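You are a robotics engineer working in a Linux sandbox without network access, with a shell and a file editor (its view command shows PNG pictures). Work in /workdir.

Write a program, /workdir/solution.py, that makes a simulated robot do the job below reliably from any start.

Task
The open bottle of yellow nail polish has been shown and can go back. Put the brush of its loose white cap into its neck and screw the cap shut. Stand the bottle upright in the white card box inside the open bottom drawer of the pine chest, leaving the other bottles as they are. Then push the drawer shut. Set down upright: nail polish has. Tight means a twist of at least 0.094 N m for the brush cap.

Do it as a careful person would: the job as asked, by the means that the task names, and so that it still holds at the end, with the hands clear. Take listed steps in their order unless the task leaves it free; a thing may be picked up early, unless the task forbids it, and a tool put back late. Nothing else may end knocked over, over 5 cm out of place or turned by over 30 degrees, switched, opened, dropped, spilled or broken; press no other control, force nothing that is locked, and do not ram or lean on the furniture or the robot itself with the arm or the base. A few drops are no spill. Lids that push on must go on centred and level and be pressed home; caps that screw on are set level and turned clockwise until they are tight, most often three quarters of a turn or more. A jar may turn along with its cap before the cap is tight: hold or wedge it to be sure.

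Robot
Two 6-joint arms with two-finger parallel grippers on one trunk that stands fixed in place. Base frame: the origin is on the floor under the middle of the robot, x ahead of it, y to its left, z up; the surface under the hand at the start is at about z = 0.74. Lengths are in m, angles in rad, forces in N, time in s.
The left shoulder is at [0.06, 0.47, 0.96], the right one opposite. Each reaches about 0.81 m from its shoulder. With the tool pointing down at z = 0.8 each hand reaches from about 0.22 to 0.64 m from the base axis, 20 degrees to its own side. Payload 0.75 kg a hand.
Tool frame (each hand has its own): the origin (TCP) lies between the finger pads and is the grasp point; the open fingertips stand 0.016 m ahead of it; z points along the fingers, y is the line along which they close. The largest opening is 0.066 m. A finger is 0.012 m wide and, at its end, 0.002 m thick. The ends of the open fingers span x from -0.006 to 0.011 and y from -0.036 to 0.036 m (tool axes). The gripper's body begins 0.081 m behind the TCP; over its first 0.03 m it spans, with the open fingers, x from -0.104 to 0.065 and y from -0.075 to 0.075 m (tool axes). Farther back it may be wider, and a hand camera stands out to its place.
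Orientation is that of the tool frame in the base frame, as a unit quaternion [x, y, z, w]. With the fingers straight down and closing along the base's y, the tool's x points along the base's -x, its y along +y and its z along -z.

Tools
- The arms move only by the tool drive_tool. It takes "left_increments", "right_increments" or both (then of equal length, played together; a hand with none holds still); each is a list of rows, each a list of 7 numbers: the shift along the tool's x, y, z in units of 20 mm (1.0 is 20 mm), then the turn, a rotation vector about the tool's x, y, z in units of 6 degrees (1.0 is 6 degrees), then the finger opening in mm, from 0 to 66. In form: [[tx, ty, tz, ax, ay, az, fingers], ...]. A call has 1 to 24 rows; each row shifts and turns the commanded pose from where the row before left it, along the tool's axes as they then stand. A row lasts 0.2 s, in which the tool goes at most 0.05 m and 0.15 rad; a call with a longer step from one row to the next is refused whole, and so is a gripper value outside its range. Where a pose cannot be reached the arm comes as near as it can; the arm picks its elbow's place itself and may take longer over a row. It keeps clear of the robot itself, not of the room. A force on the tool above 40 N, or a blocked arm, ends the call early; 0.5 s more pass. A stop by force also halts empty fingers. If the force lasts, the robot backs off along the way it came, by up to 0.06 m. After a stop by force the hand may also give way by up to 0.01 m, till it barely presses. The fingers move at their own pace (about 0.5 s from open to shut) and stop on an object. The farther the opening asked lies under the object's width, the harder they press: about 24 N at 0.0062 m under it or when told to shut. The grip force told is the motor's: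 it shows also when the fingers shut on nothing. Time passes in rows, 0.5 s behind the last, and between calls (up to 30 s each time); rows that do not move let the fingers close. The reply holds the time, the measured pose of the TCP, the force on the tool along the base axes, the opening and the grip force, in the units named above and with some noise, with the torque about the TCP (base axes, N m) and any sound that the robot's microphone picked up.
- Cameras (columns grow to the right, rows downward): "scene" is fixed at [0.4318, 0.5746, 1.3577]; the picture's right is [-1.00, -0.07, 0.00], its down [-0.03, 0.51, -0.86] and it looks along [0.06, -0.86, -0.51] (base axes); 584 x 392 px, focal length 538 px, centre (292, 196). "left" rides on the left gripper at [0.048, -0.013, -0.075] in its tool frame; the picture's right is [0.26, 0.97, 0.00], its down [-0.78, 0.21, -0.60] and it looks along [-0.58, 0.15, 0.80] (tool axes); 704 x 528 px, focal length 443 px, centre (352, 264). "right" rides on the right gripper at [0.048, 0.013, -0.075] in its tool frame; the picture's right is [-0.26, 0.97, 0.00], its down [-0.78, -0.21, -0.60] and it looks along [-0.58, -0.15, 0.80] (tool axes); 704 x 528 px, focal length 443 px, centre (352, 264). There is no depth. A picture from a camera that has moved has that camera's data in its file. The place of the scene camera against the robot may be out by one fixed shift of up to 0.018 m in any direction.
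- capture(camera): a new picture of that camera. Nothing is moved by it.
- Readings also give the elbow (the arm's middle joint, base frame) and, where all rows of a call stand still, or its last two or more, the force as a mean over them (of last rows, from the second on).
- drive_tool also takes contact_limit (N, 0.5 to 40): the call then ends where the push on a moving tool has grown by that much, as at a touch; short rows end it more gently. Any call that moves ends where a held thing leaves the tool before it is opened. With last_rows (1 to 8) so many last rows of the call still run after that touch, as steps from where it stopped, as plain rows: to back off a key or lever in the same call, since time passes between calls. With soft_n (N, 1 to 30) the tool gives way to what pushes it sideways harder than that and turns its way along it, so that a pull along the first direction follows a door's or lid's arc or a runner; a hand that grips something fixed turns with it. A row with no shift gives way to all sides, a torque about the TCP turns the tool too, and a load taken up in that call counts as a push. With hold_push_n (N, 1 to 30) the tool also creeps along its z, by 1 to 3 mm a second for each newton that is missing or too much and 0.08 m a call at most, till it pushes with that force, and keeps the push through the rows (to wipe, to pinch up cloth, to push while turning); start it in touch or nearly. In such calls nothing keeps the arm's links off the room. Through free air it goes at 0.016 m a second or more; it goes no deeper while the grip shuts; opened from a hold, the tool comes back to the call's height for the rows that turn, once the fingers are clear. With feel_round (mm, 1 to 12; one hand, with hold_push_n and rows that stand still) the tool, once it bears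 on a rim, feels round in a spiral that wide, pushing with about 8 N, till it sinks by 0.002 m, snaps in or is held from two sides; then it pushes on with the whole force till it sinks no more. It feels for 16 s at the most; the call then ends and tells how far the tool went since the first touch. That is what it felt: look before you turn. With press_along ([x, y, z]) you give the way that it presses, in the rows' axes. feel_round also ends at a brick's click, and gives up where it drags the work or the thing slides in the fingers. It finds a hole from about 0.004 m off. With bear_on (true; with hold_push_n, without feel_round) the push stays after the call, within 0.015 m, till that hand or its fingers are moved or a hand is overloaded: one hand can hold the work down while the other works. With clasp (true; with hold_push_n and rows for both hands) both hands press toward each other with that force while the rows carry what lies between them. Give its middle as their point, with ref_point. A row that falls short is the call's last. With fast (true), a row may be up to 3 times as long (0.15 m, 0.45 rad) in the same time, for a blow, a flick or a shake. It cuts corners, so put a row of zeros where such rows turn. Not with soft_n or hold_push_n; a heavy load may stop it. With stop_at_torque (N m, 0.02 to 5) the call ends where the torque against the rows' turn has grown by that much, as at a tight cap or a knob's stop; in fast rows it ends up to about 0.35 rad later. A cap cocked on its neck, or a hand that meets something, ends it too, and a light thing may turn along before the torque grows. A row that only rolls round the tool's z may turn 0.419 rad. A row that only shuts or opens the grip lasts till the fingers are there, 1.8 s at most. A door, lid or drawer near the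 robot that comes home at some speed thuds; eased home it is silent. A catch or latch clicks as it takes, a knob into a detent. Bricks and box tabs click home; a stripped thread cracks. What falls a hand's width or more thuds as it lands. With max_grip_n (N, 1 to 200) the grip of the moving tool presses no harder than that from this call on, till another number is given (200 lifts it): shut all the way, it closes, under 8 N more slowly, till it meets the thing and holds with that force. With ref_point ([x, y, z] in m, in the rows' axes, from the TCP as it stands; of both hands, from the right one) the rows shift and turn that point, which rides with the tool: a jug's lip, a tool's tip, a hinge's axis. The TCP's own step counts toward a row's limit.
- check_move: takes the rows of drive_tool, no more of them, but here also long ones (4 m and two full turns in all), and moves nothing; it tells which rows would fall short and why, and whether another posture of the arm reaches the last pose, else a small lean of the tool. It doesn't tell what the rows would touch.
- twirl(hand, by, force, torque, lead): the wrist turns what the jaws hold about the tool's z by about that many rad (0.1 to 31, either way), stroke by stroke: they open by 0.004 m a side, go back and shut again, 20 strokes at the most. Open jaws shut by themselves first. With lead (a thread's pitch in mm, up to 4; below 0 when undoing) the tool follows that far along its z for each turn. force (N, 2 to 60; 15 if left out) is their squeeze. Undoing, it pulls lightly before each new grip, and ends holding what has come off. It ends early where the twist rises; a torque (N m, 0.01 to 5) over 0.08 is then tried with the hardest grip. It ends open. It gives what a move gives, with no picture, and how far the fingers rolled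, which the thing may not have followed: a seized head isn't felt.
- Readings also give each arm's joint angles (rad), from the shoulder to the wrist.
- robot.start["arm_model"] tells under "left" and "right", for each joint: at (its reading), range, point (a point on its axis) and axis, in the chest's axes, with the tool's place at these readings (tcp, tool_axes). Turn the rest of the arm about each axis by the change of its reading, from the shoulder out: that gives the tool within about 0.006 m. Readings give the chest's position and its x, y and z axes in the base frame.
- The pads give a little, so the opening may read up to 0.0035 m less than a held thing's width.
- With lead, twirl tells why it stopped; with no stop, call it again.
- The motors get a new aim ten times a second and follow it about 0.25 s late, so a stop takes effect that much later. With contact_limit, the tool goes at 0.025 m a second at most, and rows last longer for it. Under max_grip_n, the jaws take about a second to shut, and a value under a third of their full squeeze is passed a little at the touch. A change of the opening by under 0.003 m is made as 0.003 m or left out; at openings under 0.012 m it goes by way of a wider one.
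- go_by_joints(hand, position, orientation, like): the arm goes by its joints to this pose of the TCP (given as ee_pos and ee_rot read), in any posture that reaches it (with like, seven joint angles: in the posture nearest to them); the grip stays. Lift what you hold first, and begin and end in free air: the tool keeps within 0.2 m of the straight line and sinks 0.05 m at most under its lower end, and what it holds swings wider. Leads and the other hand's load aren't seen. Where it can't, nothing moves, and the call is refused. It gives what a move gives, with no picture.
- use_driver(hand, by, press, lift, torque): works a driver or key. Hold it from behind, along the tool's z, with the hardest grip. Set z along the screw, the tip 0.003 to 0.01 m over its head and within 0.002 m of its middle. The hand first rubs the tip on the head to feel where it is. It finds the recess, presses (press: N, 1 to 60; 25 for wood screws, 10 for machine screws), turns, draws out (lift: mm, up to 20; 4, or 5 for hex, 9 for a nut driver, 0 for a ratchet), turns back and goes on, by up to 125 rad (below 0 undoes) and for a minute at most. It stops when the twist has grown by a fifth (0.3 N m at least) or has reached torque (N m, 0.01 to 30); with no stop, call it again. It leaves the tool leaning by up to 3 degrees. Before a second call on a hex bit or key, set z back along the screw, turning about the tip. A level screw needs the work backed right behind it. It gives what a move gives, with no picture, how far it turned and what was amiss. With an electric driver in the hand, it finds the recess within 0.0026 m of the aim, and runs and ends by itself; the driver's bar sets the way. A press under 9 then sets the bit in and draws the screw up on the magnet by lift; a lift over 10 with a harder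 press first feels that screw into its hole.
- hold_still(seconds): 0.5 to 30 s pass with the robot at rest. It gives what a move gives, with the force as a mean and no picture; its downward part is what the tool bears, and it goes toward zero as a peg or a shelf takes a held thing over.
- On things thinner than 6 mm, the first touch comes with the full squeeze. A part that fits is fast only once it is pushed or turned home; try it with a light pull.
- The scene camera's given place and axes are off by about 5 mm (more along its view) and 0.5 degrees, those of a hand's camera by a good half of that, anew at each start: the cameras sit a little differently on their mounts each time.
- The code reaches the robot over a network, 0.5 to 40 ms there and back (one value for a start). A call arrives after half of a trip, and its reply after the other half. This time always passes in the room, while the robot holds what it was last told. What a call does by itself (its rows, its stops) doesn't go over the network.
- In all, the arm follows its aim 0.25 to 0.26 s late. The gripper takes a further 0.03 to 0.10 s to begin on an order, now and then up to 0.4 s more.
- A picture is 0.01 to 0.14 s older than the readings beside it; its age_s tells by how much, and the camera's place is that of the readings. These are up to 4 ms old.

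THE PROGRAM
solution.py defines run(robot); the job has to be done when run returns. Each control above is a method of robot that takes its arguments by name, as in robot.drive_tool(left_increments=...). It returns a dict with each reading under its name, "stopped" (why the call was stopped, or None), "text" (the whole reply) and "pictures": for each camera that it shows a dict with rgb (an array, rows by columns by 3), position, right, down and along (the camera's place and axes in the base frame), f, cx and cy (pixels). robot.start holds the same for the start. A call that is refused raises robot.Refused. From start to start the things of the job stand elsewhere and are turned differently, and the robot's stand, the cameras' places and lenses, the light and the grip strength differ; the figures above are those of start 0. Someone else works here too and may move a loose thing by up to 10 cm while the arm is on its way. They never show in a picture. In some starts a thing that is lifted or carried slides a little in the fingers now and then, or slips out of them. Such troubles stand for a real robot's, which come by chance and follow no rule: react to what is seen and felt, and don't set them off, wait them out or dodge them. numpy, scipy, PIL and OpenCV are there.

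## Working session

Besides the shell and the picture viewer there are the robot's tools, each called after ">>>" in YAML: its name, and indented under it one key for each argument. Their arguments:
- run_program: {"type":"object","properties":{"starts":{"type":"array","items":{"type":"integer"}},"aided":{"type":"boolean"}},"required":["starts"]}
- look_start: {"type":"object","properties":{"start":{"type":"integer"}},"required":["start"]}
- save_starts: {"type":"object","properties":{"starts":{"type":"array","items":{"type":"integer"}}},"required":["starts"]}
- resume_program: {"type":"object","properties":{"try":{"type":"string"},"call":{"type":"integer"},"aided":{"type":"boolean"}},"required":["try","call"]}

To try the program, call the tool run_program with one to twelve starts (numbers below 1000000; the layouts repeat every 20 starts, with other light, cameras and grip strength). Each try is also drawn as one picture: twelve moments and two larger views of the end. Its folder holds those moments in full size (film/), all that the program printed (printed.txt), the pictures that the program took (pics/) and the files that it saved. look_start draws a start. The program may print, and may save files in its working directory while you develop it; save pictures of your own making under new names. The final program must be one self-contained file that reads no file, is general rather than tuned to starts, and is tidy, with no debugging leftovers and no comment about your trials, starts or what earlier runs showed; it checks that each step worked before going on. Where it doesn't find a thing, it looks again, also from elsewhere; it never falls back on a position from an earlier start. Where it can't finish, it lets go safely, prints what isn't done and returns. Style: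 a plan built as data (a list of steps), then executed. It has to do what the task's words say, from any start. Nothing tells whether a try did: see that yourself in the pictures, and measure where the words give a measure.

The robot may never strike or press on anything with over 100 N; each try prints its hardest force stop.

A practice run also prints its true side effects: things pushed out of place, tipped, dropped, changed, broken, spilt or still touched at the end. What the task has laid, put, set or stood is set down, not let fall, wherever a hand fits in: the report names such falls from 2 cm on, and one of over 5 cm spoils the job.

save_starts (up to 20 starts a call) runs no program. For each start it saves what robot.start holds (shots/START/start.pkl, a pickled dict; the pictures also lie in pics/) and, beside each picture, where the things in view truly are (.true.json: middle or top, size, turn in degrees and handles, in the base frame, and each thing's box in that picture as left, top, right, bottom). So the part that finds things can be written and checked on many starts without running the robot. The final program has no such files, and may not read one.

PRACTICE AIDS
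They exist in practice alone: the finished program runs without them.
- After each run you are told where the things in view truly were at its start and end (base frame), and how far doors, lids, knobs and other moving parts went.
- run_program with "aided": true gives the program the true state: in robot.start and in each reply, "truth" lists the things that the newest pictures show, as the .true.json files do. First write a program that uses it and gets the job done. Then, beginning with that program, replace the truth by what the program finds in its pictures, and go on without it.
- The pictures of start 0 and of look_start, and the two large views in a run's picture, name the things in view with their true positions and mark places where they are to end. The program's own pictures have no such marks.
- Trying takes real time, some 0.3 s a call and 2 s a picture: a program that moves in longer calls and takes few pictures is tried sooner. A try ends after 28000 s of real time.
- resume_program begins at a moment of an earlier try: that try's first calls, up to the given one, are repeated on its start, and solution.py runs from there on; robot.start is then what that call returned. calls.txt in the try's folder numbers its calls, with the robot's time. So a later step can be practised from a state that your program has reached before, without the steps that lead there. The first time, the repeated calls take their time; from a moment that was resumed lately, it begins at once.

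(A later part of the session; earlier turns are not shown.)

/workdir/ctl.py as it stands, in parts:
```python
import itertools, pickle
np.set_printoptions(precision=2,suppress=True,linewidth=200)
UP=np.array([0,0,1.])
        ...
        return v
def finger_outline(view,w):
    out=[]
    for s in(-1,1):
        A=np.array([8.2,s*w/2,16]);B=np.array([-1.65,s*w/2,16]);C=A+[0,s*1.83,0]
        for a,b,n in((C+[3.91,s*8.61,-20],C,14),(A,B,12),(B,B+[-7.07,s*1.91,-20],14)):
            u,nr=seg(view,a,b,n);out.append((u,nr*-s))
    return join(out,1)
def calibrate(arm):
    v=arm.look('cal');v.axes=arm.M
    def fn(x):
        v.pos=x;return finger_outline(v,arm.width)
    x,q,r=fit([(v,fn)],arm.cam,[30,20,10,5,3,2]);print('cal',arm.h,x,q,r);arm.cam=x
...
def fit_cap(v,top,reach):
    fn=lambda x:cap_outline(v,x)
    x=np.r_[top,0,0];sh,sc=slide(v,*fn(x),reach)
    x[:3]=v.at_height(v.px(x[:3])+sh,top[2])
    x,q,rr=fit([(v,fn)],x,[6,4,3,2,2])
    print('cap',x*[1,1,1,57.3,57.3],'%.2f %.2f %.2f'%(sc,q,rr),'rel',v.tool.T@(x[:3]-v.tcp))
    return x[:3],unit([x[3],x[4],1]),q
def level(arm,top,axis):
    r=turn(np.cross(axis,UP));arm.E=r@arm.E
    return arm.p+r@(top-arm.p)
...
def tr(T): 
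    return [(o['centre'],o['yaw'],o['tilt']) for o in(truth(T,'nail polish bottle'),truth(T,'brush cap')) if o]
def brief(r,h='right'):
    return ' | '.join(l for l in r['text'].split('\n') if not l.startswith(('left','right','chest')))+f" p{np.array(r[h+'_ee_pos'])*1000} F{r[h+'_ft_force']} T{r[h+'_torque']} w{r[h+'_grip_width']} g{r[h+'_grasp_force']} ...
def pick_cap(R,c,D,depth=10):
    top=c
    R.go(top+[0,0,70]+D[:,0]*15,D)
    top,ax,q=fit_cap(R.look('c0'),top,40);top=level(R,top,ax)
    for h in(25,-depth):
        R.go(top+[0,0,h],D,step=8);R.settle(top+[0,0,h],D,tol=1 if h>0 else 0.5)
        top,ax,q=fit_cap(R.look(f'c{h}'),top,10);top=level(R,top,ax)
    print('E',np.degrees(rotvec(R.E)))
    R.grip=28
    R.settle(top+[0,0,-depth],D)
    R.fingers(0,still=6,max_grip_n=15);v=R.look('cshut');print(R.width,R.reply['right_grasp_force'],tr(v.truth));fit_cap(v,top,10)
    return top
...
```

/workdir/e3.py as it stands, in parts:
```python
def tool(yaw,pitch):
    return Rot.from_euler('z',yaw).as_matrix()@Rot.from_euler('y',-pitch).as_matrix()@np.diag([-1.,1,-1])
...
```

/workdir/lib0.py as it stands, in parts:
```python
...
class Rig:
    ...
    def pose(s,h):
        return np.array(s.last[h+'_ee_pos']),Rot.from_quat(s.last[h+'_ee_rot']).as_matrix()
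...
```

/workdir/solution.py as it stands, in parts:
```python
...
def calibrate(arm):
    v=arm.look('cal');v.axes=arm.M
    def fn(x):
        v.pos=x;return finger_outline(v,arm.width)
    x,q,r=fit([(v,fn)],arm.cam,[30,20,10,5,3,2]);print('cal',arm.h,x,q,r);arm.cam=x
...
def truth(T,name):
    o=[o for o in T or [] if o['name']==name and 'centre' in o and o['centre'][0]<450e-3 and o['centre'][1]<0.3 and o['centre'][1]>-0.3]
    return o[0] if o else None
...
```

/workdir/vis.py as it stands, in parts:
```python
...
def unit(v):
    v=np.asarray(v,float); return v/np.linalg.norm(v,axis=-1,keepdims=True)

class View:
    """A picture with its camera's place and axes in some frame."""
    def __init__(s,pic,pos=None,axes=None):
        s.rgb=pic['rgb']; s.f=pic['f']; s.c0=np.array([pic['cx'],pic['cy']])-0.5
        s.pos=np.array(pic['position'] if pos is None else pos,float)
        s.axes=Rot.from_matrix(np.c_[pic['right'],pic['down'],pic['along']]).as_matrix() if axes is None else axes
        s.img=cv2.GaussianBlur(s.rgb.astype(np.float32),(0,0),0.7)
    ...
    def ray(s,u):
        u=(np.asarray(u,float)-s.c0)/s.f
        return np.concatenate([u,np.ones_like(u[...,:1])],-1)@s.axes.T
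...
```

```bash
cd /workdir && cat > arm.py <<'E'
UP = np.array([0.0, 0.0, 1.0])
JOINTS = [0, 1, 3, 4, 5, 6]


class Trouble(Exception):
    """A step did not work out."""


def turn(vector):
    return Rot.from_rotvec(vector).as_matrix()


def rotvec(matrix):
    return Rot.from_matrix(matrix).as_rotvec()


def down(yaw=0.0, pitch=0.0):
    """Tool axes with the fingers down; the side away from the camera faces `yaw`, and `pitch` tips the fingers that way."""
    return turn([0, 0, yaw]) @ turn([0, -pitch, 0]) @ np.diag([-1.0, 1.0, -1.0])


class Chain:
    """Kinematics of one arm."""

    def __init__(self, start, hand):
        model, origin = start["arm_model"][hand], np.array(start["chest position"]) * 1000
        self.rest = np.array(model["at"])[JOINTS]
        self.points = np.array(model["point"])[JOINTS] * 1000 + origin
        self.axes = unit(np.array(model["axis"])[JOINTS])
        self.low, self.high = np.array(model["range"])[JOINTS].T
        self.tcp = np.array(model["tcp"]) * 1000 + origin
        self.tool = Rot.from_matrix(np.array(model["tool_axes"]).T).as_matrix()

    def forward(self, q):
        """Place, axes and Jacobian of the tool."""
        rot, shift, axes, points = np.eye(3), np.zeros(3), [], []
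        for axis, point, step in zip(self.axes, self.points, Rot.from_rotvec(self.axes * (q - self.rest)[:, None]).as_matrix()):
            axes.append(rot @ axis)
            points.append(rot @ point + shift)
            shift = rot @ (point - step @ point) + shift
            rot = rot @ step
        p, axes = rot @ self.tcp + shift, np.array(axes)
        return p, rot @ self.tool, np.vstack([np.cross(axes, p - np.array(points)).T, axes.T])

    def inverse(self, p, rot, q):
        """The joint angles near `q` for a pose, and by how much they miss it."""
        q, weight = np.array(q, float), np.array([1, 1, 1, 200, 200, 200.0])
        for _ in range(40):
            at, axes, jac = self.forward(q)
            miss = np.r_[p - at, rotvec(rot @ axes.T)] * weight
            if np.abs(miss).max() < 0.01:
                break
            jac = jac * weight[:, None]
            step = np.linalg.solve(jac.T @ jac + np.eye(6), jac.T @ miss)
            q = np.clip(q + step * min(1, 0.3 / np.abs(step).max()), self.low, self.high)
        return q, np.linalg.norm(miss)


class Arm:
    """One arm. A joint only moves once its command leads it by enough to beat its friction; these leads are learnt and fed forward."""

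    LEAD = np.array([[-3.5, 3.5], [-28, 8], [-9, 11], [-6, 6], [-7, 4], [-5, 5]]) * 1e-3
    PLAY = np.array([2.2, 12, 6.5, 4.5, 4, 6]) * 1e-3
    RISK = np.array([0.15, 0.5, 0.25, 0.2, 0.15, 0.2]) ** 2
    STIFFNESS = np.array([150, 150, 150, 20, 20, 10]) * 1e3

    def __init__(self, robot, hand):
        self.robot, self.hand, self.chain = robot, hand, Chain(robot.start, hand)
        self.skew = np.eye(3)
        self.lead = self.LEAD.copy()
        self.read(robot.start)
        self.aim, self.grip = None, min(self.width, 66.0)
        view = View(robot.start["pictures"][hand])
        self.lens_axes = self.chain.tool.T @ view.axes
        self.lens = self.read_axes.T @ (view.pos - self.p)

    def read(self, reply):
        get = lambda name: np.array(reply[f"{self.hand}_{name}"])
        self.p, self.read_axes = get("ee_pos") * 1000, Rot.from_quat(get("ee_rot")).as_matrix()
        self.q = self.chain.inverse(self.p, self.read_axes, get("joint angles")[JOINTS])[0]
        self.width, self.force, self.torque = float(get("grip_width")) * 1000, get("ft_force"), get("torque")
        self.reply = reply

    @property
    def axes(self):
        """The tool's axes, corrected for what the pictures have told about the wrist's skew."""
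        return self.skew @ self.read_axes

    def wait(self, seconds=0.5):
        self.read(self.robot.hold_still(seconds=seconds))

    def sync(self):
        """Make the commanded pose known, without moving."""
        self.aim = self.chain.forward(self.q + self.lead.mean(1))[:2]
        self.read(self.robot.go_by_joints(hand=self.hand, position=(self.aim[0] / 1000).tolist(),
                                          orientation=Rot.from_matrix(self.aim[1]).as_quat().tolist(),
                                          like=np.insert(self.q, 2, 0.0).tolist()))

    def send(self, commands, **options):
        """Command these joint angles, one set a row. Returns why the arm was stopped, if it was."""
        if self.aim is None:
            self.sync()
        rows = []
        for q in commands:
            (p0, rot0), (p, rot) = self.aim, self.chain.forward(q)[:2]
            spin = rotvec(rot0.T @ rot)
            n = int(max(1, np.ceil(np.linalg.norm(p - p0) / 45), np.ceil(np.linalg.norm(spin) / 0.145)))
            for i in range(n):
                shift = (rot0 @ turn(spin * i / n)).T @ (p - p0) / n
                rows.append([*(shift / 20).tolist(), *(np.degrees(spin / n) / 6).tolist(), float(self.grip)])
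            self.aim = p, rot
        for i in range(0, len(rows), 24):
            self.read(self.robot.drive_tool(**{f"{self.hand}_increments": rows[i:i + 24]}, **options))
            if self.reply["stopped"]:
                self.aim = None
                return self.reply["stopped"]
        return None

    def solve(self, p, axes):
        """Joint angles for a pose, or None where it is out of reach."""
        rot = self.skew.T @ axes
        seed = self.q.copy()
        seed[0] = np.arctan2(*(np.asarray(p) - self.chain.points[0])[1::-1])
        roll = seed[0] - np.arctan2(-rot[0, 1], rot[1, 1])
        seed[1:] = [0.5, 1.2, 0, 1.4, (roll + np.pi) % (2 * np.pi) - np.pi]
        for start in (self.q, seed):
            q, miss = self.chain.inverse(np.asarray(p, float), rot, start)
            if miss < 0.3:
                return q
        return None

    def glide(self, p, axes, pace=25, **options):
        """Go along a straight line, `pace` mm a row."""
        p0, q0, q1 = self.p, self.q, self.solve(p, axes)
        if q1 is None:
            raise Trouble(f"the {self.hand} hand does not reach {np.round(p)}")
        n = int(max(1, np.ceil(np.linalg.norm(p - p0) / pace), np.ceil(np.abs(q1 - q0).max() / 0.13)))
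        path = [q0]
        for t in np.arange(1, n + 1) / n:
            q = q0 + (q1 - q0) * t
            path.append(self.chain.inverse(p0 + (p - p0) * t, self.chain.forward(q)[1], q)[0])
        steps = np.diff(path, axis=0)
        leads = [self.lead_for(step * n) for step in steps]
        commands = [q0 + leads[0]] + [q + lead for q, lead in zip(path[1:], leads)]
        stop = self.send(commands + [commands[-1]] * 2 + [q1 + self.lead.mean(1)], **options)
        if not stop:
            self.learn(np.where(abs(steps[-1]) > 0.002, steps[-1], 0), q1 - self.q, np.zeros(6, bool), 0.5)
        return stop

    def lead_for(self, step):
        return np.where(abs(step) > 0.001, self.lead[range(6), (step > 0).astype(int)], self.lead.mean(1))

    def learn(self, step, short, stuck, gain):
        more = np.sign(step) * (0.2 * self.PLAY + np.minimum(abs(step), 0.4 * self.PLAY))
        self.lead[range(6), (step > 0).astype(int)] += (step != 0) * np.where(stuck, more, gain * np.clip(short, -self.PLAY, self.PLAY))
        self.lead = np.clip(self.lead, self.LEAD - 2 * self.PLAY[:, None], self.LEAD + 2 * self.PLAY[:, None])

    def settle(self, p, axes, across=0.5, along=1.5, degrees=0.7, tries=12):
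        """Nudge as few joints as will do, until the tool is within these bounds of the pose."""
        rot, angle = self.skew.T @ axes, np.radians(degrees)
        weight = 1 / np.array([across, across, along, angle, angle, 3 * angle])
        for attempt in range(tries + 1):
            miss = np.r_[p - self.p, rotvec(rot @ self.read_axes.T)] * weight
            if max(np.hypot(*miss[:2]), abs(miss[2]), np.hypot(*miss[3:5]), abs(miss[5])) < 1:
                return True
            if attempt == tries:
                return False
            q, jac = self.q, self.chain.forward(self.q)[2] * weight[:, None]
            best, step = np.inf, None
            for used in map(np.array, list(itertools.product([False, True], repeat=6))[1:]):
                trial = np.zeros(6)
                trial[used] = np.linalg.lstsq(jac[:, used], miss, rcond=1e-4)[0]
                cost = ((jac @ trial - miss) ** 2).sum() / 4 + self.RISK[used].sum()
                if cost < best:
                    best, step = cost, trial
            kick = q + step + self.lead_for(np.sign(step))
            if self.send([kick] * 3 + [q + step + self.lead.mean(1)]):
                return False
            moved = self.q - q
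            self.learn(step, step - moved, np.sign(step) * moved < 0.3 * abs(step), 0.6)

    def fingers(self, opening, rows=4, **options):
        self.grip = opening
        return self.send([self.q + self.lead.mean(1)] * rows, **options)

    def pushing(self, q, force):
        """The command that holds the joints at `q` while the tool pushes with this force."""
        return q + self.lead.mean(1) + self.chain.forward(q)[2][:3].T @ force / self.STIFFNESS

    def look(self):
        self.wait()
        view = View(self.robot.capture(camera=self.hand)["pictures"][self.hand])
        view.axes = self.skew @ view.axes
        view.tool, view.tcp = view.axes @ self.lens_axes.T, self.p
        view.pos = self.p + view.tool @ self.lens
        return view
E
python - <<'E'
s=open('vis.py').read()
s=s.replace("s.pos=np.array(pic['position'] if pos is None else pos,float)","s.pos=np.array(pic['position'])*1000 if pos is None else np.array(pos,float)")
open('vis.py','w').write('import itertools\n'+s)
c=open('ctl.py').read()
a=c.index('def finger_outline');b=c.index('def pick_cap')
t=c[a:b].replace("arm.look('cal')","arm.look()").replace('arm.M','arm.lens_axes').replace('arm.cam','arm.lens').replace('arm.h,','arm.hand,').replace('arm.E','arm.skew')
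open('tmp.py','w').write(t)
E
cat > dev.py <<'E'
import pickle,sys,copy
np.set_printoptions(precision=2,suppress=True,linewidth=200)
LOG=[];NCALL=[0]
_look=Arm.look
def look(s,tag=None):
    v=_look(s);tag=tag or sys._getframe(1).f_code.co_name;r=s.robot.last;v.truth=r.get('truth')
    LOG.append(dict(tag=f'{tag}.{len(LOG)}',hand=s.hand,pic=r['pictures'][s.hand],pos=v.pos,axes=v.axes,tool=v.tool,tcp=s.p,E=s.skew,truth=v.truth,width=s.width,q=s.q,cam=s.lens,clock=s.reply['clock']))
    return v
Arm.look=look
_settle=Arm.settle
def settle(s,p,axes,*a,**k):
    n=NCALL[0];ok=_settle(s,p,axes,*a,**k);print('  settle',NCALL[0]-n,ok,p-s.p,(s.lead.ravel()*1000).round().astype(int));return ok
Arm.settle=settle
class Spy:
    def __init__(s,r): s.r=r;s.start=r.start;s.Refused=r.Refused;s.last=r.start
    def __getattr__(s,n):
        def f(**k):
            s.last=getattr(s.r,n)(**k);NCALL[0]+=1
            if s.last.get('stopped'): print('STOP',s.last['stopped'][:150])
            return s.last
        return f
def keep(*arms):
    pickle.dump([{k:(v.__dict__ if k=='chain' else v) for k,v in A.__dict__.items() if k not in('robot','reply')} for A in arms],open(f'arm{NCALL[0]}.pkl','wb'));print('KEPT at call',NCALL[0])
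def revive(robot,path):
    out=[]
    for d in pickle.load(open(f'/workdir/runs/{path}','rb')):
        R=Arm.__new__(Arm);R.__dict__.update(d);R.chain=Chain.__new__(Chain);R.chain.__dict__.update(d['chain']);R.robot=robot;R.read(robot.start);R.aim=None;out.append(R)
    return out
def yaws(r):
    t=tr(r['truth']);return (t[1][1]-t[0][1])%360 if len(t)==2 else None
def run(robot):
    try: main(Spy(robot))
    finally: pickle.dump(LOG,open('log.pkl','wb'))
E
python - <<'E'
import pickle,numpy as np
d=pickle.load(open('runs/011_start7/arm.pkl','rb'));c=d['chain']
LEAD = np.array([[-3.5, 3.5], [-28, 8], [-9, 11], [-6, 6], [-7, 4], [-5, 5]]) * 1e-3
n=dict(hand='right',chain=dict(rest=c['q0'],points=c['pt'],axes=c['ax'],low=c['lo'],high=c['hi'],tcp=c['p0'],tool=c['R0']),skew=d['E'],lead=LEAD,grip=26,lens_axes=d['M'],lens=d['cam'])
pickle.dump([n],open('runs/011_start7/new.pkl','wb'))
E
cat > e11.py <<'E'
def regrasp(R,top,roll):
    R.fingers(50)
    for k in range(2):
        top,ax,q=fit_cap(R.look('c'),top,30);top=level(R,top,ax)
        yaw=R.q[0]-roll;D=down(yaw)
        if k==0:
            q=R.q.copy();R.send([q+R.lead.mean(1)+[0,0,0,0,0,(roll-q[5])*t] for t in np.linspace(0,1,int(abs(roll-q[5])/0.13)+2)])
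        R.settle(top+[0,0,-11],D)
    R.fingers(0,6,max_grip_n=200);print('grasp',brief(R.reply));return top
def main(robot):
    R,=revive(robot,'011_start7/new.pkl');R.sync();print(brief(R.reply))
    top=np.array([277,-73,812.])
    for F in(6,12):
        top=regrasp(R,top,-2.8);keep(R)
        q=R.q.copy();R.send([R.pushing(q,-UP*F*t) for t in(.3,.6,1,1,1)]);print('press',brief(R.reply))
        for k in range(7):
            cmds=[]
            for i in range(6):
                q[5]+=0.131;cmds.append(R.pushing(q,-UP*F))
            R.send(cmds+cmds[-1:]*3);print('cw',yaws(R.reply),round(1000*(q[5]-R.q[5])),brief(R.reply))
        R.send([R.pushing(R.q,-UP*F*t) for t in(.6,.3,0,0)]);print('unpress',brief(R.reply));top=R.p+[0,0,11]
        R.look('t')
E
cat vis.py arm.py tmp.py dev.py e11.py > solution.py
```

```text
(no output)
```

>>> resume_program:
  try: "012_start7"
  call: 95
  aided: true

```text
start 7: the program ran to its end; ended at 231 s after 61 calls; force stops 0; side effects: polish lemon/cap is still touched; picture: runs/015_start7/film.png
truly, at the start (base frame, m): nail polish bottle middle [0.277, -0.081, 0.765], turned 40.0 degrees; white card box top [0.535, -0.202, 0.802], turned -93.0 degrees; bottom drawer middle [0.643, -0.248, 0.831], slid to 0.253 (shut 0.0, open 0.27); brush cap middle [0.33, 0.0, 0.769], turned -90.0 degrees; brush cap middle [0.517, -0.279, 0.84], turned -94.0 degrees; swatch plate middle [0.45, 0.04, 0.745], turned -90.0 degrees; brush cap middle [0.545, -0.271, 0.84], turned -94.0 degrees; brush cap middle [0.545, -0.362, 0.836], turned -60.0 degrees; nail polish bottle middle [0.517, -0.279, 0.827], turned -94.0 degrees; brush cap middle [0.552, -0.125, 0.84], turned -94.0 degrees; nail polish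 bottle middle [0.545, -0.271, 0.827], turned -94.0 degrees; brush cap middle [0.592, -0.266, 0.843], turned -98.0 degrees; brush cap middle [0.581, -0.319, 0.833], turned -120.0 degrees; buffing block middle [0.53, 0.04, 0.752], turned -86.0 degrees; brush cap middle [0.589, -0.294, 0.833], turned -50.0 degrees; brush cap middle [0.605, -0.239, 0.843], turned -90.0 degrees
truly, at the end (base frame, m): nail polish bottle middle [0.276, -0.084, 0.765], turned -178.0 degrees; white card box top [0.535, -0.202, 0.802], turned -93.0 degrees; bottom drawer middle [0.643, -0.248, 0.831], slid to 0.253 (shut 0.0, open 0.27); brush cap middle [0.276, -0.084, 0.778], turned -40.0 degrees; swatch plate middle [0.45, 0.04, 0.745], turned -90.0 degrees; nail polish bottle middle [0.552, -0.125, 0.827], turned -94.0 degrees; brush cap middle [0.46, 0.42, 0.779], turned -90.0 degrees; brush cap middle [0.552, -0.125, 0.84], turned -94.0 degrees; card box middle [0.535, -0.202, 0.818], turned -93.0 degrees; brush cap middle [0.49, 0.365, 0.779], turned -90.0 degrees; settled polish bottle middle [0.46, 0.42, 0.765], turned -90.0 degrees; settled polish bottle middle [0.49, 0.365, 0.765], turned -90.0 degrees; nail polish bottle middle [0.517, -0.279, 0.827], turned -94.0 degrees; brush cap middle [0.517, -0.279, 0.84], turned -94.0 degrees; nail polish bottle middle [0.545, -0.271, 0.827], turned -94.0 degrees; brush cap middle [0.545, -0.271, 0.84], turned -94.0 degrees
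truly, parts that move: bottom drawer slides from 0 (shut) to 270 (open) mm: 253 at the start, 253 to 253 on the way, 253 at the end
)]
cw 281.0 5 clock: 178.6 p[276.1 -74.5 798.6] F[-0.9, -1.9, 6.4] T[0.05, -0.01, 0.03] w0.0167 g20.6 q6 2.674 [([0.278, -0.079, 0.765], -12.0, 1), ([0.279, -0.079, 0.779], -91.0, 1)]
unpress clock: 179.9 p[276.1 -74.5 798.7] F[1.1, 0.4, 0.3] T[0.04, 0.02, -0.06] w0.0167 g20.6 q6 2.676 [([0.278, -0.079, 0.765], -12.0, 1), ([0.279, -0.079, 0.779], -91.0, 1)]
cap [275.71 -75.14 809.93   0.2    0.09] 0.96 0.87 0.37 rel [ -0.52  -0.29 -11.22]
  settle 7 True [0.27 0.24 0.83] [ -3   3 -41   3 -10   3  -4   6  -6   5  -8   5]
cap [276.39 -75.52 810.09  -0.17  -0.03] 1.00 0.94 0.15 rel [  0.59   0.75 -11.99]
  settle 4 True [-0.18  0.39 -0.21] [ -2   3 -41   3 -10   3  -4   6  -6   2  -8   5]
grasp clock: 210.7 p[276.3 -75.9 799.3] F[-0.9, -2.7, 0.5] T[0.29, -0.15, -0.03] w0.0167 g21.1 q6 -2.822 [([0.278, -0.079, 0.765], -12.0, 0), ([0.278, -0.079, 0.779], -91.0, 0)]
KEPT at call 50
press clock: 212.2 p[276.  -76.2 798.7] F[2.6, 7.1, 16.2] T[0.23, -0.25, 0.07] w0.0165 g21.4 q6 -2.824 [([0.278, -0.079, 0.765], -12.0, 0), ([0.278, -0.08, 0.779], -91.0, 0)]
cw 240.0 10 clock: 214.5 p[276.  -78.  798.5] F[2.7, 5.8, 16.3] T[-0.07, 0.0, 0.1] w0.0165 g20.8 q6 -2.046 [([0.278, -0.081, 0.765], -16.0, 0), ([0.278, -0.081, 0.779], -136.0, 0)]
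cw 195.0 8 clock: 216.8 p[275.7 -78.5 798.1] F[4.3, 7.1, 17.3] T[-0.25, 0.08, 0.19] w0.0165 g21.2 q6 -1.258 [([0.278, -0.081, 0.765], -16.0, 0), ([0.278, -0.081, 0.778], 179.0, 0)]
cw 151.0 6 clock: 219.2 p[275.5 -78.5 797.7] F[1.4, 1.5, 17.4] T[-0.01, 0.12, 0.12] w0.0165 g20.6 q6 -0.471 [([0.278, -0.081, 0.765], -17.0, 0), ([0.278, -0.081, 0.778], 134.0, 0)]
cw 145.0 1 clock: 221.5 p[274.3 -79.1 797.5] F[0.9, 3.5, 16.8] T[-0.16, 0.2, 0.09] w0.0165 g21.2 q6 0.316 [([0.277, -0.082, 0.765], -55.0, 0), ([0.277, -0.082, 0.778], 90.0, 0)]
cw 140.0 12 clock: 223.8 p[273.3 -79.3 796.7] F[2.1, 3.2, 17.2] T[-0.33, 0.11, 0.2] w0.0167 g21.3 q6 1.094 [([0.276, -0.083, 0.765], -93.0, 0), ([0.276, -0.083, 0.778], 47.0, 0)]
cw 139.0 6 clock: 226.1 p[273.1 -79.3 796.2] F[1.5, 2.2, 16.5] T[-0.3, 0.1, 0.15] w0.0167 g21.4 q6 1.887 [([0.276, -0.083, 0.765], -135.0, 0), ([0.276, -0.083, 0.778], 4.0, 0)]
cw 138.0 8 clock: 228.4 p[273.7 -79.6 796.1] F[-0.3, 2.9, 15.3] T[-0.15, 0.03, 0.19] w0.0167 g20.7 q6 2.67 [([0.276, -0.084, 0.765], -178.0, 0), ([0.276, -0.084, 0.778], -40.0, 0)]
unpress clock: 229.8 p[273.5 -79.8 796.3] F[-0.7, -2.0, 0.2] T[0.32, -0.14, 0.02] w0.0167 g21.2 q6 2.67 [([0.276, -0.084, 0.765], -178.0, 0), ([0.276, -0.084, 0.778], -40.0, 0)]
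```

```bash
cd /workdir; cut -c1-230 runs/015_start7/printed.txt | head -16; tail -14 runs/015_start7/calls.txt
```

```text
clock: 132.2 p[277.2 -74.9 795.8] F[-0.6, 0.7, 1.8] T[0.24, -0.17, 0.0] w0.0258 g0.0 q6 1.89 [([0.28, -0.076, 0.765], 1.0, 0), ([0.28, -0.076, 0.781], -136.0, 0)]
cap [277.55 -72.58 812.3    0.01   0.17] 0.88 0.77 0.39 rel [  2.29   2.81 -17.02]
  settle 9 True [ 0.34 -0.23  0.61] [ -4   4 -39   3 -18  11  -5   6  -5   9  -5   5]
cap [278.43 -72.57 811.99   0.06  -0.32] 1.00 0.92 0.15 rel [  0.78   0.87 -11.3 ]
  settle 2 True [ 0.22 -0.21  0.09] [ -3   4 -39   3 -18  11  -5   6  -6   9  -5   5]
grasp clock: 160.8 p[278.1 -72.3 800.9] F[1.3, -0.3, -1.2] T[0.13, -0.03, -0.02] w0.0167 g21.4 q6 -2.826 [([0.28, -0.076, 0.765], 1.0, 0), ([0.28, -0.076, 0.781], -136.0, 0)]
KEPT at call 20
press clock: 162.3 p[278.2 -72.5 800.7] F[2.4, 4.1, 9.3] T[0.14, -0.14, 0.03] w0.0167 g20.7 q6 -2.822 [([0.28, -0.076, 0.765], 1.0, 0), ([0.28, -0.076, 0.781], -136.0, 0)]
cw 179.0 11 clock: 164.6 p[278.7 -73.1 800.4] F[1.4, 1.3, 7.8] T[0.32, -0.16, 0.09] w0.0167 g21.1 q6 -2.047 [([0.28, -0.076, 0.765], 0.0, 0), ([0.28, -0.076, 0.781], 179.0, 0)]
cw 135.0 10 clock: 166.9 p[277.8 -73.7 800.1] F[-0.7, 0.4, 6.0] T[0.44, -0.29, 0.11] w0.0167 g21.3 q6 -1.26 [([0.28, -0.076, 0.765], -1.0, 0), ([0.28, -0.076, 0.781], 134.0, 1)]
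cw 92.0 8 clock: 169.3 p[276.9 -74.2 799.8] F[3.1, 5.2, 8.9] T[-0.15, 0.07, 0.1] w0.0167 g20.9 q6 -0.471 [([0.279, -0.076, 0.765], -3.0, 0), ([0.279, -0.076, 0.78], 89.0, 1)]
cw 48.0 7 clock: 171.6 p[276.6 -74.  799.6] F[1.7, 6.3, 10.7] T[-0.22, 0.21, 0.0] w0.0167 g21.2 q6 0.314 [([0.279, -0.077, 0.765], -4.0, 0), ([0.279, -0.077, 0.78], 44.0, 1)]
cw 6.0 4 clock: 173.9 p[275.7 -74.2 799.1] F[-0.8, 3.1, 7.3] T[0.04, -0.05, 0.07] w0.0167 g20.6 q6 1.105 [([0.279, -0.078, 0.765], -7.0, 1), ([0.279, -0.077, 0.78], -1.0, 1)]
cw 321.0 -2 clock: 176.2 p[276.1 -74.6 798.8] F[-0.7, -1.2, 8.2] T[-0.08, -0.04, 0.05] w0.0167 g20.9 q6 1.894 [([0.279, -0.079, 0.765], -7.0, 1), ([0.279, -0.079, 0.78], -46.0, 1)]
cw 281.0 5 clock: 178.6 p[276.1 -74.5 798.6] F[-0.9, -1.9, 6.4] T[0.05, -0.01, 0.03] w0.0167 g20.6 q6 2.674 [([0.278, -0.079, 0.765], -12.0, 1), ([0.279, -0.079, 0.779], -91.0, 1)]
unpress clock: 179.9 p[276.1 -74.5 798.7] F[1.1, 0.4, 0.3] T[0.04, 0.02, -0.06] w0.0167 g20.6 q6 2.676 [([0.278, -0.079, 0.765], -12.0, 1), ([0.279, -0.079, 0.779], -91.0, 1)]
143 207.7 s drive_tool
144 209.0 s drive_tool
145 210.7 s drive_tool
146 212.2 s drive_tool
147 214.5 s drive_tool
148 216.8 s drive_tool
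149 219.2 s drive_tool
150 221.5 s drive_tool
151 223.8 s drive_tool
152 226.1 s drive_tool
153 228.4 s drive_tool
154 229.8 s drive_tool
155 230.8 s hold_still
156 230.8 s capture
```

```bash
cd /workdir
cat > e12.py <<'E'
def main(robot):
    R,=revive(robot,'015_start7/arm50.pkl');R.sync();print(brief(R.reply))
    def roll(F,n,d=0.131,**k):
        q=R.q.copy();R.send([R.pushing(q,-UP*F*t) for t in(.5,1,1,1)]);cmds=[];f0=R.force[2]
        for i in range(n):
            q[5]+=d;cmds.append(R.pushing(q,-UP*F))
        st=R.send(cmds+cmds[-1:]*3,**k);print('cw',F,f0,k,yaws(R.reply),round(1000*(q[5]-R.q[5])),brief(R.reply));return st
    roll(10,15)
    F=10;T=0.03
    while F<=26 and R.q[5]<2.6 and T<0.25:
        if roll(F,6,0.06,stop_at_torque=T): T+=0.03
        else: F+=4
    R.sync();R.look('t')
E
cat vis.py arm.py tmp.py dev.py e12.py > solution.py
```

```text
(no output)
```

>>> resume_program:
  try: "015_start7"
  call: 145
  aided: true

```text
start 7: the program ran to its end; ended at 269 s after 38 calls; force stops 1, the hardest at 40 N; side effects: polish lemon is still touched; polish lemon/cap is still touched; picture: runs/016_start7/film.png
truly, at the start (base frame, m): nail polish bottle middle [0.277, -0.081, 0.765], turned 40.0 degrees; white card box top [0.535, -0.202, 0.802], turned -93.0 degrees; bottom drawer middle [0.643, -0.248, 0.831], slid to 0.253 (shut 0.0, open 0.27); brush cap middle [0.33, 0.0, 0.769], turned -90.0 degrees; brush cap middle [0.517, -0.279, 0.84], turned -94.0 degrees; swatch plate middle [0.45, 0.04, 0.745], turned -90.0 degrees; brush cap middle [0.545, -0.271, 0.84], turned -94.0 degrees; brush cap middle [0.545, -0.362, 0.836], turned -60.0 degrees; nail polish bottle middle [0.517, -0.279, 0.827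], turned -94.0 degrees; brush cap middle [0.552, -0.125, 0.84], turned -94.0 degrees; nail polish bottle middle [0.545, -0.271, 0.827], turned -94.0 degrees; brush cap middle [0.592, -0.266, 0.843], turned -98.0 degrees; brush cap middle [0.581, -0.319, 0.833], turned -120.0 degrees; buffing block middle [0.53, 0.04, 0.752], turned -86.0 degrees; brush cap middle [0.589, -0.294, 0.833], turned -50.0 degrees; brush cap middle [0.605, -0.239, 0.843], turned -90.0 degrees
truly, at the end (base frame, m): nail polish bottle middle [0.266, -0.088, 0.765], turned -125.0 degrees; white card box top [0.535, -0.202, 0.802], turned -93.0 degrees; bottom drawer middle [0.643, -0.248, 0.831], slid to 0.253 (shut 0.0, open 0.27); brush cap middle [0.266, -0.088, 0.778], turned 14.0 degrees; swatch plate middle [0.45, 0.04, 0.745], turned -90.0 degrees; brush cap middle [0.46, 0.42, 0.779], turned -90.0 degrees; brush cap middle [0.49, 0.365, 0.779], turned -90.0 degrees; nail polish bottle middle [0.552, -0.125, 0.827], turned -94.0 degrees; card box middle [0.535, -0.202, 0.818], turned -93.0 degrees; brush cap middle [0.552, -0.125, 0.84], turned -94.0 degrees; settled polish bottle middle [0.46, 0.42, 0.765], turned -90.0 degrees; settled polish bottle middle [0.49, 0.365, 0.765], turned -90.0 degrees; nail polish bottle middle [0.517, -0.279, 0.827], turned -94.0 degrees; brush cap middle [0.517, -0.279, 0.84], turned -94.0 degrees; nail polish bottle middle [0.545, -0.271, 0.827], turned -94.0 degrees; face cloth middle [0.302, 0.538, 0.743], its own corners [[0.18, 0.64, 0.744], [0.198, 0.424, 0.743], [0.417, 0.44, 0.743], [0.4, 0.657, 0.743]], 100% lying open
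truly, parts that move: bottom drawer slides from 0 (shut) to 270 (open) mm: 253 at the start, 253 to 253 on the way, 253 at the end
] w0.0167 g21.0 q6 0.476 [([0.277, -0.084, 0.765], -53.0, 0), ([0.277, -0.084, 0.778], 86.0, 0)]
STOP stopped in row 4 (right hand): the torque grew by the amount asked; the commanded pose is now the measured one
cw 18 25.4 {'stop_at_torque': 0.15} 139.0 223 clock: 244.6 | stopped in row 4 (right hand): the torque grew by the amount asked; the commanded pose is now the measured one p[272.  -82.7 795.5] F[-0.9, -1.7, -0.6] T[0.12, 0.02, -0.08] w0.0167 g21.3 q6 0.616 [([0.276, -0.085, 0.765], -61.0, 0), ([0.276, -0.085, 0.778], 78.0, 0)]
STOP stopped in row 4 (right hand): the torque grew by the amount asked; the commanded pose is now the measured one
cw 18 26.6 {'stop_at_torque': 0.18} 140.0 201 clock: 248.4 | stopped in row 4 (right hand): the torque grew by the amount asked; the commanded pose is now the measured one p[270.7 -82.9 795.4] F[-1.4, -2.5, -1.5] T[0.23, -0.09, -0.1] w0.0167 g20.8 q6 0.771 [([0.275, -0.086, 0.765], -70.0, 0), ([0.275, -0.086, 0.778], 70.0, 0)]
cw 18 24.5 {'stop_at_torque': 0.21} 139.0 10 clock: 254.4 p[266.7 -82.8 794.9] F[4.4, 12.4, 26.4] T[0.09, 0.29, 0.07] w0.0167 g21.1 q6 1.124 [([0.271, -0.086, 0.765], -89.0, 0), ([0.271, -0.086, 0.778], 50.0, 0)]
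STOP stopped in row 4 (right hand): the torque grew by the amount asked; the commanded pose is now the measured one
cw 22 32.7 {'stop_at_torque': 0.21} 139.0 190 clock: 257.7 | stopped in row 4 (right hand): the torque grew by the amount asked; the commanded pose is now the measured one p[265.2 -83.2 795.3] F[-0.4, -1.9, -0.4] T[0.31, -0.09, -0.08] w0.0167 g21.3 q6 1.293 [([0.269, -0.087, 0.765], -99.0, 0), ([0.269, -0.087, 0.778], 40.0, 0)]
cw 22 29.4 {'stop_at_torque': 0.24} 139.0 17 clock: 263.6 p[262.5 -83.6 795.1] F[5.8, 12.6, 33.6] T[-0.04, -0.1, 0.27] w0.0167 g20.9 q6 1.635 [([0.266, -0.087, 0.765], -118.0, 0), ([0.266, -0.087, 0.778], 21.0, 0)]
STOP stopped in row 4 (right hand): the force on the tool passed its limit at 40 N (the readings are from after the stop); the commanded pose is now the me
STOP stopped in row 5 (right hand): the torque grew by the amount asked; the commanded pose is now the measured one
cw 26 -0.9 {'stop_at_torque': 0.24} 139.0 238 clock: 267.1 | stops so far: 1, the hardest at 40 N | stopped in row 5 (right hand): the torque grew by the amount asked; the commanded pose is now the measured one p[261.7 -84.4 795.4] F[-1.6, -2.6, 0.0] T[0.2, -0.11, -0.1] w0.0167 g21.1 q6 1.759 [([0.266, -0.088, 0.765], -125.0, 0), ([0.266, -0.088, 0.778], 14.0, 0)]
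```

```bash
cd /workdir; cut -c1-260 runs/016_start7/printed.txt
```

```text
clock: 211.4 p[276.3 -75.9 799.3] F[0.7, -1.7, -0.2] T[0.3, -0.16, 0.0] w0.0167 g21.0 q6 -2.822 [([0.278, -0.079, 0.765], -12.0, 0), ([0.278, -0.079, 0.779], -91.0, 0)]
cw 10 15.7 {} 170.0 1 clock: 216.8 p[275.6 -77.1 797.9] F[4.9, 6.6, 14.5] T[-0.21, 0.1, 0.02] w0.0165 g21.3 q6 -0.86 [([0.278, -0.08, 0.765], -13.0, 0), ([0.278, -0.08, 0.778], 157.0, 0)]
STOP stopped in row 7 (right hand): the torque grew by the amount asked; the commanded pose is now the measured one
cw 10 16.6 {'stop_at_torque': 0.03} 152.0 72 clock: 220.8 | stopped in row 7 (right hand): the torque grew by the amount asked; the commanded pose is now the measured one p[275.4 -77.5 798. ] F[-1.1, -2.1, -0.2] T[0.17, -0.07, -0.1] w0.0165 g21.1 q6 -0.572 [([
STOP stopped in row 3 (right hand): the torque grew by the amount asked; the commanded pose is now the measured one
cw 10 13.6 {'stop_at_torque': 0.06} 149.0 262 clock: 224.0 | stopped in row 3 (right hand): the torque grew by the amount asked; the commanded pose is now the measured one p[275.2 -77.5 797.9] F[-1.7, -2.2, 1.0] T[0.21, -0.14, -0.06] w0.0165 g21.0 q6 -0.473 [(
STOP stopped in row 3 (right hand): the torque grew by the amount asked; the commanded pose is now the measured one
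cw 10 11.9 {'stop_at_torque': 0.09} 147.0 242 clock: 227.4 | stopped in row 3 (right hand): the torque grew by the amount asked; the commanded pose is now the measured one p[275.1 -77.8 798. ] F[-1.2, -1.2, 0.6] T[0.06, -0.02, -0.09] w0.0165 g20.9 q6 -0.356 [(
cw 10 15.7 {'stop_at_torque': 0.12} 143.0 12 clock: 232.9 p[273.9 -78.8 797.4] F[1.9, 4.3, 14.4] T[-0.13, 0.13, 0.17] w0.0165 g21.1 q6 -0.005 [([0.277, -0.081, 0.765], -34.0, 0), ([0.277, -0.081, 0.778], 109.0, 0)]
STOP stopped in row 4 (right hand): the torque grew by the amount asked; the commanded pose is now the measured one
cw 14 20.7 {'stop_at_torque': 0.12} 143.0 226 clock: 235.8 | stopped in row 4 (right hand): the torque grew by the amount asked; the commanded pose is now the measured one p[274.  -79.6 797.4] F[-1.4, -1.4, 1.1] T[0.24, -0.16, -0.04] w0.0167 g21.0 q6 0.127 [([
cw 14 19.8 {'stop_at_torque': 0.15} 139.0 9 clock: 241.8 p[273.2 -81.1 796.4] F[6.1, 11.6, 19.9] T[-0.27, 0.21, 0.15] w0.0167 g21.0 q6 0.476 [([0.277, -0.084, 0.765], -53.0, 0), ([0.277, -0.084, 0.778], 86.0, 0)]
STOP stopped in row 4 (right hand): the torque grew by the amount asked; the commanded pose is now the measured one
cw 18 25.4 {'stop_at_torque': 0.15} 139.0 223 clock: 244.6 | stopped in row 4 (right hand): the torque grew by the amount asked; the commanded pose is now the measured one p[272.  -82.7 795.5] F[-0.9, -1.7, -0.6] T[0.12, 0.02, -0.08] w0.0167 g21.3 q6 0.616 [([
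STOP stopped in row 4 (right hand): the torque grew by the amount asked; the commanded pose is now the measured one
cw 18 26.6 {'stop_at_torque': 0.18} 140.0 201 clock: 248.4 | stopped in row 4 (right hand): the torque grew by the amount asked; the commanded pose is now the measured one p[270.7 -82.9 795.4] F[-1.4, -2.5, -1.5] T[0.23, -0.09, -0.1] w0.0167 g20.8 q6 0.771 [([
cw 18 24.5 {'stop_at_torque': 0.21} 139.0 10 clock: 254.4 p[266.7 -82.8 794.9] F[4.4, 12.4, 26.4] T[0.09, 0.29, 0.07] w0.0167 g21.1 q6 1.124 [([0.271, -0.086, 0.765], -89.0, 0), ([0.271, -0.086, 0.778], 50.0, 0)]
STOP stopped in row 4 (right hand): the torque grew by the amount asked; the commanded pose is now the measured one
cw 22 32.7 {'stop_at_torque': 0.21} 139.0 190 clock: 257.7 | stopped in row 4 (right hand): the torque grew by the amount asked; the commanded pose is now the measured one p[265.2 -83.2 795.3] F[-0.4, -1.9, -0.4] T[0.31, -0.09, -0.08] w0.0167 g21.3 q6 1.293 [(
cw 22 29.4 {'stop_at_torque': 0.24} 139.0 17 clock: 263.6 p[262.5 -83.6 795.1] F[5.8, 12.6, 33.6] T[-0.04, -0.1, 0.27] w0.0167 g20.9 q6 1.635 [([0.266, -0.087, 0.765], -118.0, 0), ([0.266, -0.087, 0.778], 21.0, 0)]
STOP stopped in row 4 (right hand): the force on the tool passed its limit at 40 N (the readings are from after the stop); the commanded pose is now the me
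STOP stopped in row 5 (right hand): the torque grew by the amount asked; the commanded pose is now the measured one
cw 26 -0.9 {'stop_at_torque': 0.24} 139.0 238 clock: 267.1 | stops so far: 1, the hardest at 40 N | stopped in row 5 (right hand): the torque grew by the amount asked; the commanded pose is now the measured one p[261.7 -84.4 795.4] F[-1.6, -2.6, 0.0] T[0.2, -0
```

```bash
cd /workdir
cat > a11.py <<'E'
import pickle
exec(open('vis.py').read());exec(open('arm.py').read())
np.set_printoptions(precision=2,suppress=True,linewidth=200)
st=pickle.load(open('shots/7/start.pkl','rb'))
C=Chain(st,'left');rng=np.random.default_rng(0)
print(C.points,C.axes,C.rest,C.tcp)
for p in([300,0,900],[280,-30,900],[300,0,950]):
  for az in(-110,-90,-75,-63,-45,-30):
    for name,D in(('camup',down(np.radians(az)+np.pi,-np.pi/2)),('camdown',down(np.radians(az),np.pi/2))):
        sols=[]
        for k in range(25):
            q,m=C.inverse(np.array(p,float),D,np.r_[-1.1,0,1.5,rng.uniform(-3,3),rng.uniform(-1.5,1.5),rng.uniform(-3,3)])
            if m<0.1 and not any(abs(q-s).max()<0.02 for s in sols): sols.append(q)
        print(p,az,name,*sols)
E
python a11.py
```

```text
[[  60.1  470.1  911.7]
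 [  60.1  470.1  959.8]
 [ 186.5  282.9 1166. ]
 [ 298.2  117.4 1177.7]
 [ 354.    34.6 1183.6]
 [ 353.1   35.9 1078.9]] [[ 0.    0.   -1.  ]
 [ 0.83  0.56  0.  ]
 [ 0.83  0.56  0.  ]
 [-0.56  0.83 -0.06]
 [ 0.83  0.56 -0.  ]
 [ 0.01 -0.01  1.  ]] [0.98 0.63 0.88 0.   1.64 0.98] [352.3  37.1 983.9]
[300, 0, 900] -110 camup [0.74 0.73 1.79 1.9  1.35 0.58] [ 0.74  0.73  1.79 -1.24 -1.35 -2.56]
[300, 0, 900] -110 camdown [ 0.74  0.73  1.8  -1.25 -1.35  0.58] [ 0.74  0.73  1.8   1.9   1.35 -2.56]
[300, 0, 900] -90 camup [ 0.84  0.63  2.04 -0.78 -1.22 -2.82] [0.85 0.63 2.04 2.36 1.22 0.33]
[300, 0, 900] -90 camdown [ 0.85  0.63  2.04  2.36  1.22 -2.81] [ 0.85  0.63  2.04 -0.78 -1.22  0.33]
[300, 0, 900] -75 camup [0.97 0.59 2.14 2.78 1.19 0.14] [ 0.97  0.59  2.14 -0.36 -1.19 -3.  ]
[300, 0, 900] -75 camdown [ 0.97  0.59  2.14 -0.36 -1.19  0.14] [ 0.97  0.59  2.14  2.78  1.19 -3.  ]
[300, 0, 900] -63 camup
[300, 0, 900] -63 camdown [ 1.1   0.58  2.17 -0.   -1.18 -0.  ]
[300, 0, 900] -45 camup [ 1.28  0.6   2.11 -2.61  1.2  -0.21] [ 1.28  0.6   2.11  0.53 -1.2   2.93]
[300, 0, 900] -45 camdown [ 1.28  0.6   2.11  0.53 -1.2  -0.21] [ 1.28  0.6   2.11 -2.61  1.2   2.93]
[300, 0, 900] -30 camup [ 1.39  0.65  1.98 -2.21  1.25 -0.4 ] [ 1.39  0.65  1.98  0.93 -1.25  2.74]
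[300, 0, 900] -30 camdown [ 1.39  0.65  1.98  0.94 -1.25 -0.41] [ 1.39  0.65  1.98 -2.21  1.25  2.74]
[280, -30, 900] -110 camup [0.83 0.74 1.76 1.96 1.29 0.58] [ 0.83  0.74  1.76 -1.18 -1.29 -2.56]
[280, -30, 900] -110 camdown [ 0.83  0.74  1.76 -1.18 -1.29  0.58] [ 0.83  0.74  1.76  1.96  1.29 -2.56]
[280, -30, 900] -90 camup [ 0.94  0.65  1.99 -0.7  -1.17 -2.83] [0.94 0.65 1.99 2.45 1.17 0.31]
[280, -30, 900] -90 camdown [ 0.94  0.65  1.99  2.45  1.17 -2.83] [ 0.94  0.65  1.99 -0.7  -1.17  0.31]
[280, -30, 900] -75 camup [ 1.07  0.61  2.08 -0.26 -1.14 -3.03] [1.07 0.61 2.08 2.88 1.14 0.11]
[280, -30, 900] -75 camdown [ 1.07  0.61  2.08 -0.26 -1.14  0.11] [ 1.07  0.61  2.08  2.88  1.14 -3.03]
[280, -30, 900] -63 camup [ 1.19  0.61  2.1  -3.04  1.14 -0.04]
[280, -30, 900] -63 camdown [ 1.19  0.61  2.1   0.1  -1.14 -0.04]
[280, -30, 900] -45 camup [ 1.35  0.64  2.01 -2.51  1.17 -0.28] [ 1.36  0.64  2.01  0.63 -1.17  2.86]
[280, -30, 900] -45 camdown [ 1.36  0.64  2.01 -2.51  1.16  2.86] [ 1.36  0.64  2.01  0.63 -1.16 -0.28]
[280, -30, 900] -30 camup [ 1.45  0.7   1.86 -2.13  1.24 -0.48] [ 1.45  0.7   1.86  1.01 -1.24  2.66]
[280, -30, 900] -30 camdown [ 1.45  0.7   1.86  1.01 -1.24 -0.48] [ 1.45  0.7   1.86 -2.13  1.24  2.66]
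[300, 0, 950] -110 camup [ 0.74  0.6   1.81 -1.27 -1.31 -2.45] [0.74 0.6  1.81 1.87 1.31 0.69]
[300, 0, 950] -110 camdown [ 0.74  0.6   1.81  1.87  1.31 -2.45] [ 0.74  0.6   1.81 -1.27 -1.31  0.69]
[300, 0, 950] -90 camup [0.85 0.48 2.06 2.32 1.14 0.42] [ 0.84  0.48  2.06 -0.82 -1.14 -2.72]
[300, 0, 950] -90 camdown [ 0.85  0.48  2.06  2.32  1.13 -2.72] [ 0.85  0.48  2.06 -0.82 -1.13  0.43]
[300, 0, 950] -75 camup [ 0.97  0.43  2.17 -0.39 -1.06 -2.95] [0.97 0.43 2.16 2.76 1.06 0.19]
[300, 0, 950] -75 camdown [ 0.97  0.43  2.17  2.76  1.06 -2.95] [ 0.97  0.43  2.17 -0.39 -1.06  0.19]
[300, 0, 950] -63 camup
[300, 0, 950] -63 camdown [ 1.1   0.42  2.19 -0.   -1.04 -0.  ]
[300, 0, 950] -45 camup [ 1.28  0.45  2.13  0.57 -1.08  2.85] [ 1.28  0.45  2.13 -2.58  1.08 -0.29]
[300, 0, 950] -45 camdown [ 1.28  0.45  2.13 -2.57  1.08  2.85] [ 1.28  0.45  2.13  0.57 -1.08 -0.29]
[300, 0, 950] -30 camup [ 1.39  0.51  2.   -2.17  1.18 -0.51] [ 1.39  0.51  2.    0.97 -1.18  2.63]
[300, 0, 950] -30 camdown [ 1.39  0.51  2.   -2.17  1.18  2.63] [ 1.39  0.51  2.    0.97 -1.18 -0.51]
```

```bash
cd /workdir && tail -3 runs/016_start7/calls.txt && cat > e13.py <<'E'
def yellow_mask(v):
    im=v.img;y=(np.minimum(im[...,0],im[...,1])-im[...,2])/(im[...,:2].mean(2)+10)
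    lab,n=ni.label(y>0.4);k=np.argmax(ni.sum(y>0.4,lab,range(1,n+1)))+1;return lab==k
def main(robot):
    R,=revive(robot,'015_start7/arm50.pkl');R.sync()
    st=robot.start;robot.start=pickle.load(open('/workdir/shots/7/start.pkl','rb'));L=Arm(robot,'left');robot.start=st;L.read(st)
    calibrate(L)
    # turn the bottle square and lift it
    b=truth(st['truth'],'nail polish bottle');yaw=np.arctan2(-R.axes[1,0],-R.axes[0,0]);print(yaw,b)
    R.glide(R.p+[0,0,40],R.axes,pace=8)
    want=yaw-np.radians(b['yaw']);want=(want-2.4+np.pi/4)%(np.pi/2)+2.4-np.pi/4;print('want',want)
    q=R.q.copy();roll=q[0]-want;R.send([q+R.lead.mean(1)+[0,0,0,0,0,(roll-q[5])*t] for t in np.linspace(0,1,int(abs(roll-q[5])/0.13)+2)])
    M=np.array([300,0,940.]);R.glide(M,down(want));R.settle(M,down(want),1.5,3,1);print(brief(R.reply));R.look('hang')
    D=down(np.pi/2,-np.pi/2);g=M+[0,6,-40]
    q=L.chain.inverse(g+[0,90,0],D,[0.8,0.5,2.1,-0.8,-1.2,-2.8])[0];print(q);q0=L.q
    L.send([q0+(q-q0)*t+L.lead.mean(1) for t in np.linspace(0,1,30)])
    for d in(80,40,15,0):
        L.glide(g+[0,d,0],D,pace=10);L.settle(g+[0,d,0],D,1,1.5,1);v=L.look(f'l{d}')
        m=yellow_mask(v);u=np.array(ni.center_of_mass(m))[::-1];ray=v.ray(u);P=v.pos+ray*(M[1]-v.pos[1])/ray[1];print('yellow at',P,brief(L.reply,'left'))
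        g[0]=P[0];g[2]=P[2]-7
    L.settle(g,D,0.7,1.5,1)
    L.fingers(0,6,max_grip_n=200);print(brief(L.reply,'left'));print(brief(L.reply));L.look('lg');R.look('rg')
    keep(L,R)
    for k in range(12):
        q=R.q.copy();q[5]+=0.03*(k%6+1)
        R.send([q+R.lead.mean(1)]*5);print('cw',yaws(R.reply),round(1000*(q[5]-R.q[5])),brief(R.reply))
    R.look('t');L.look('lt')
E
cat vis.py arm.py tmp.py dev.py e13.py > solution.py
```

```text
181 267.8 s go_by_joints
182 268.8 s hold_still
183 268.8 s capture
```

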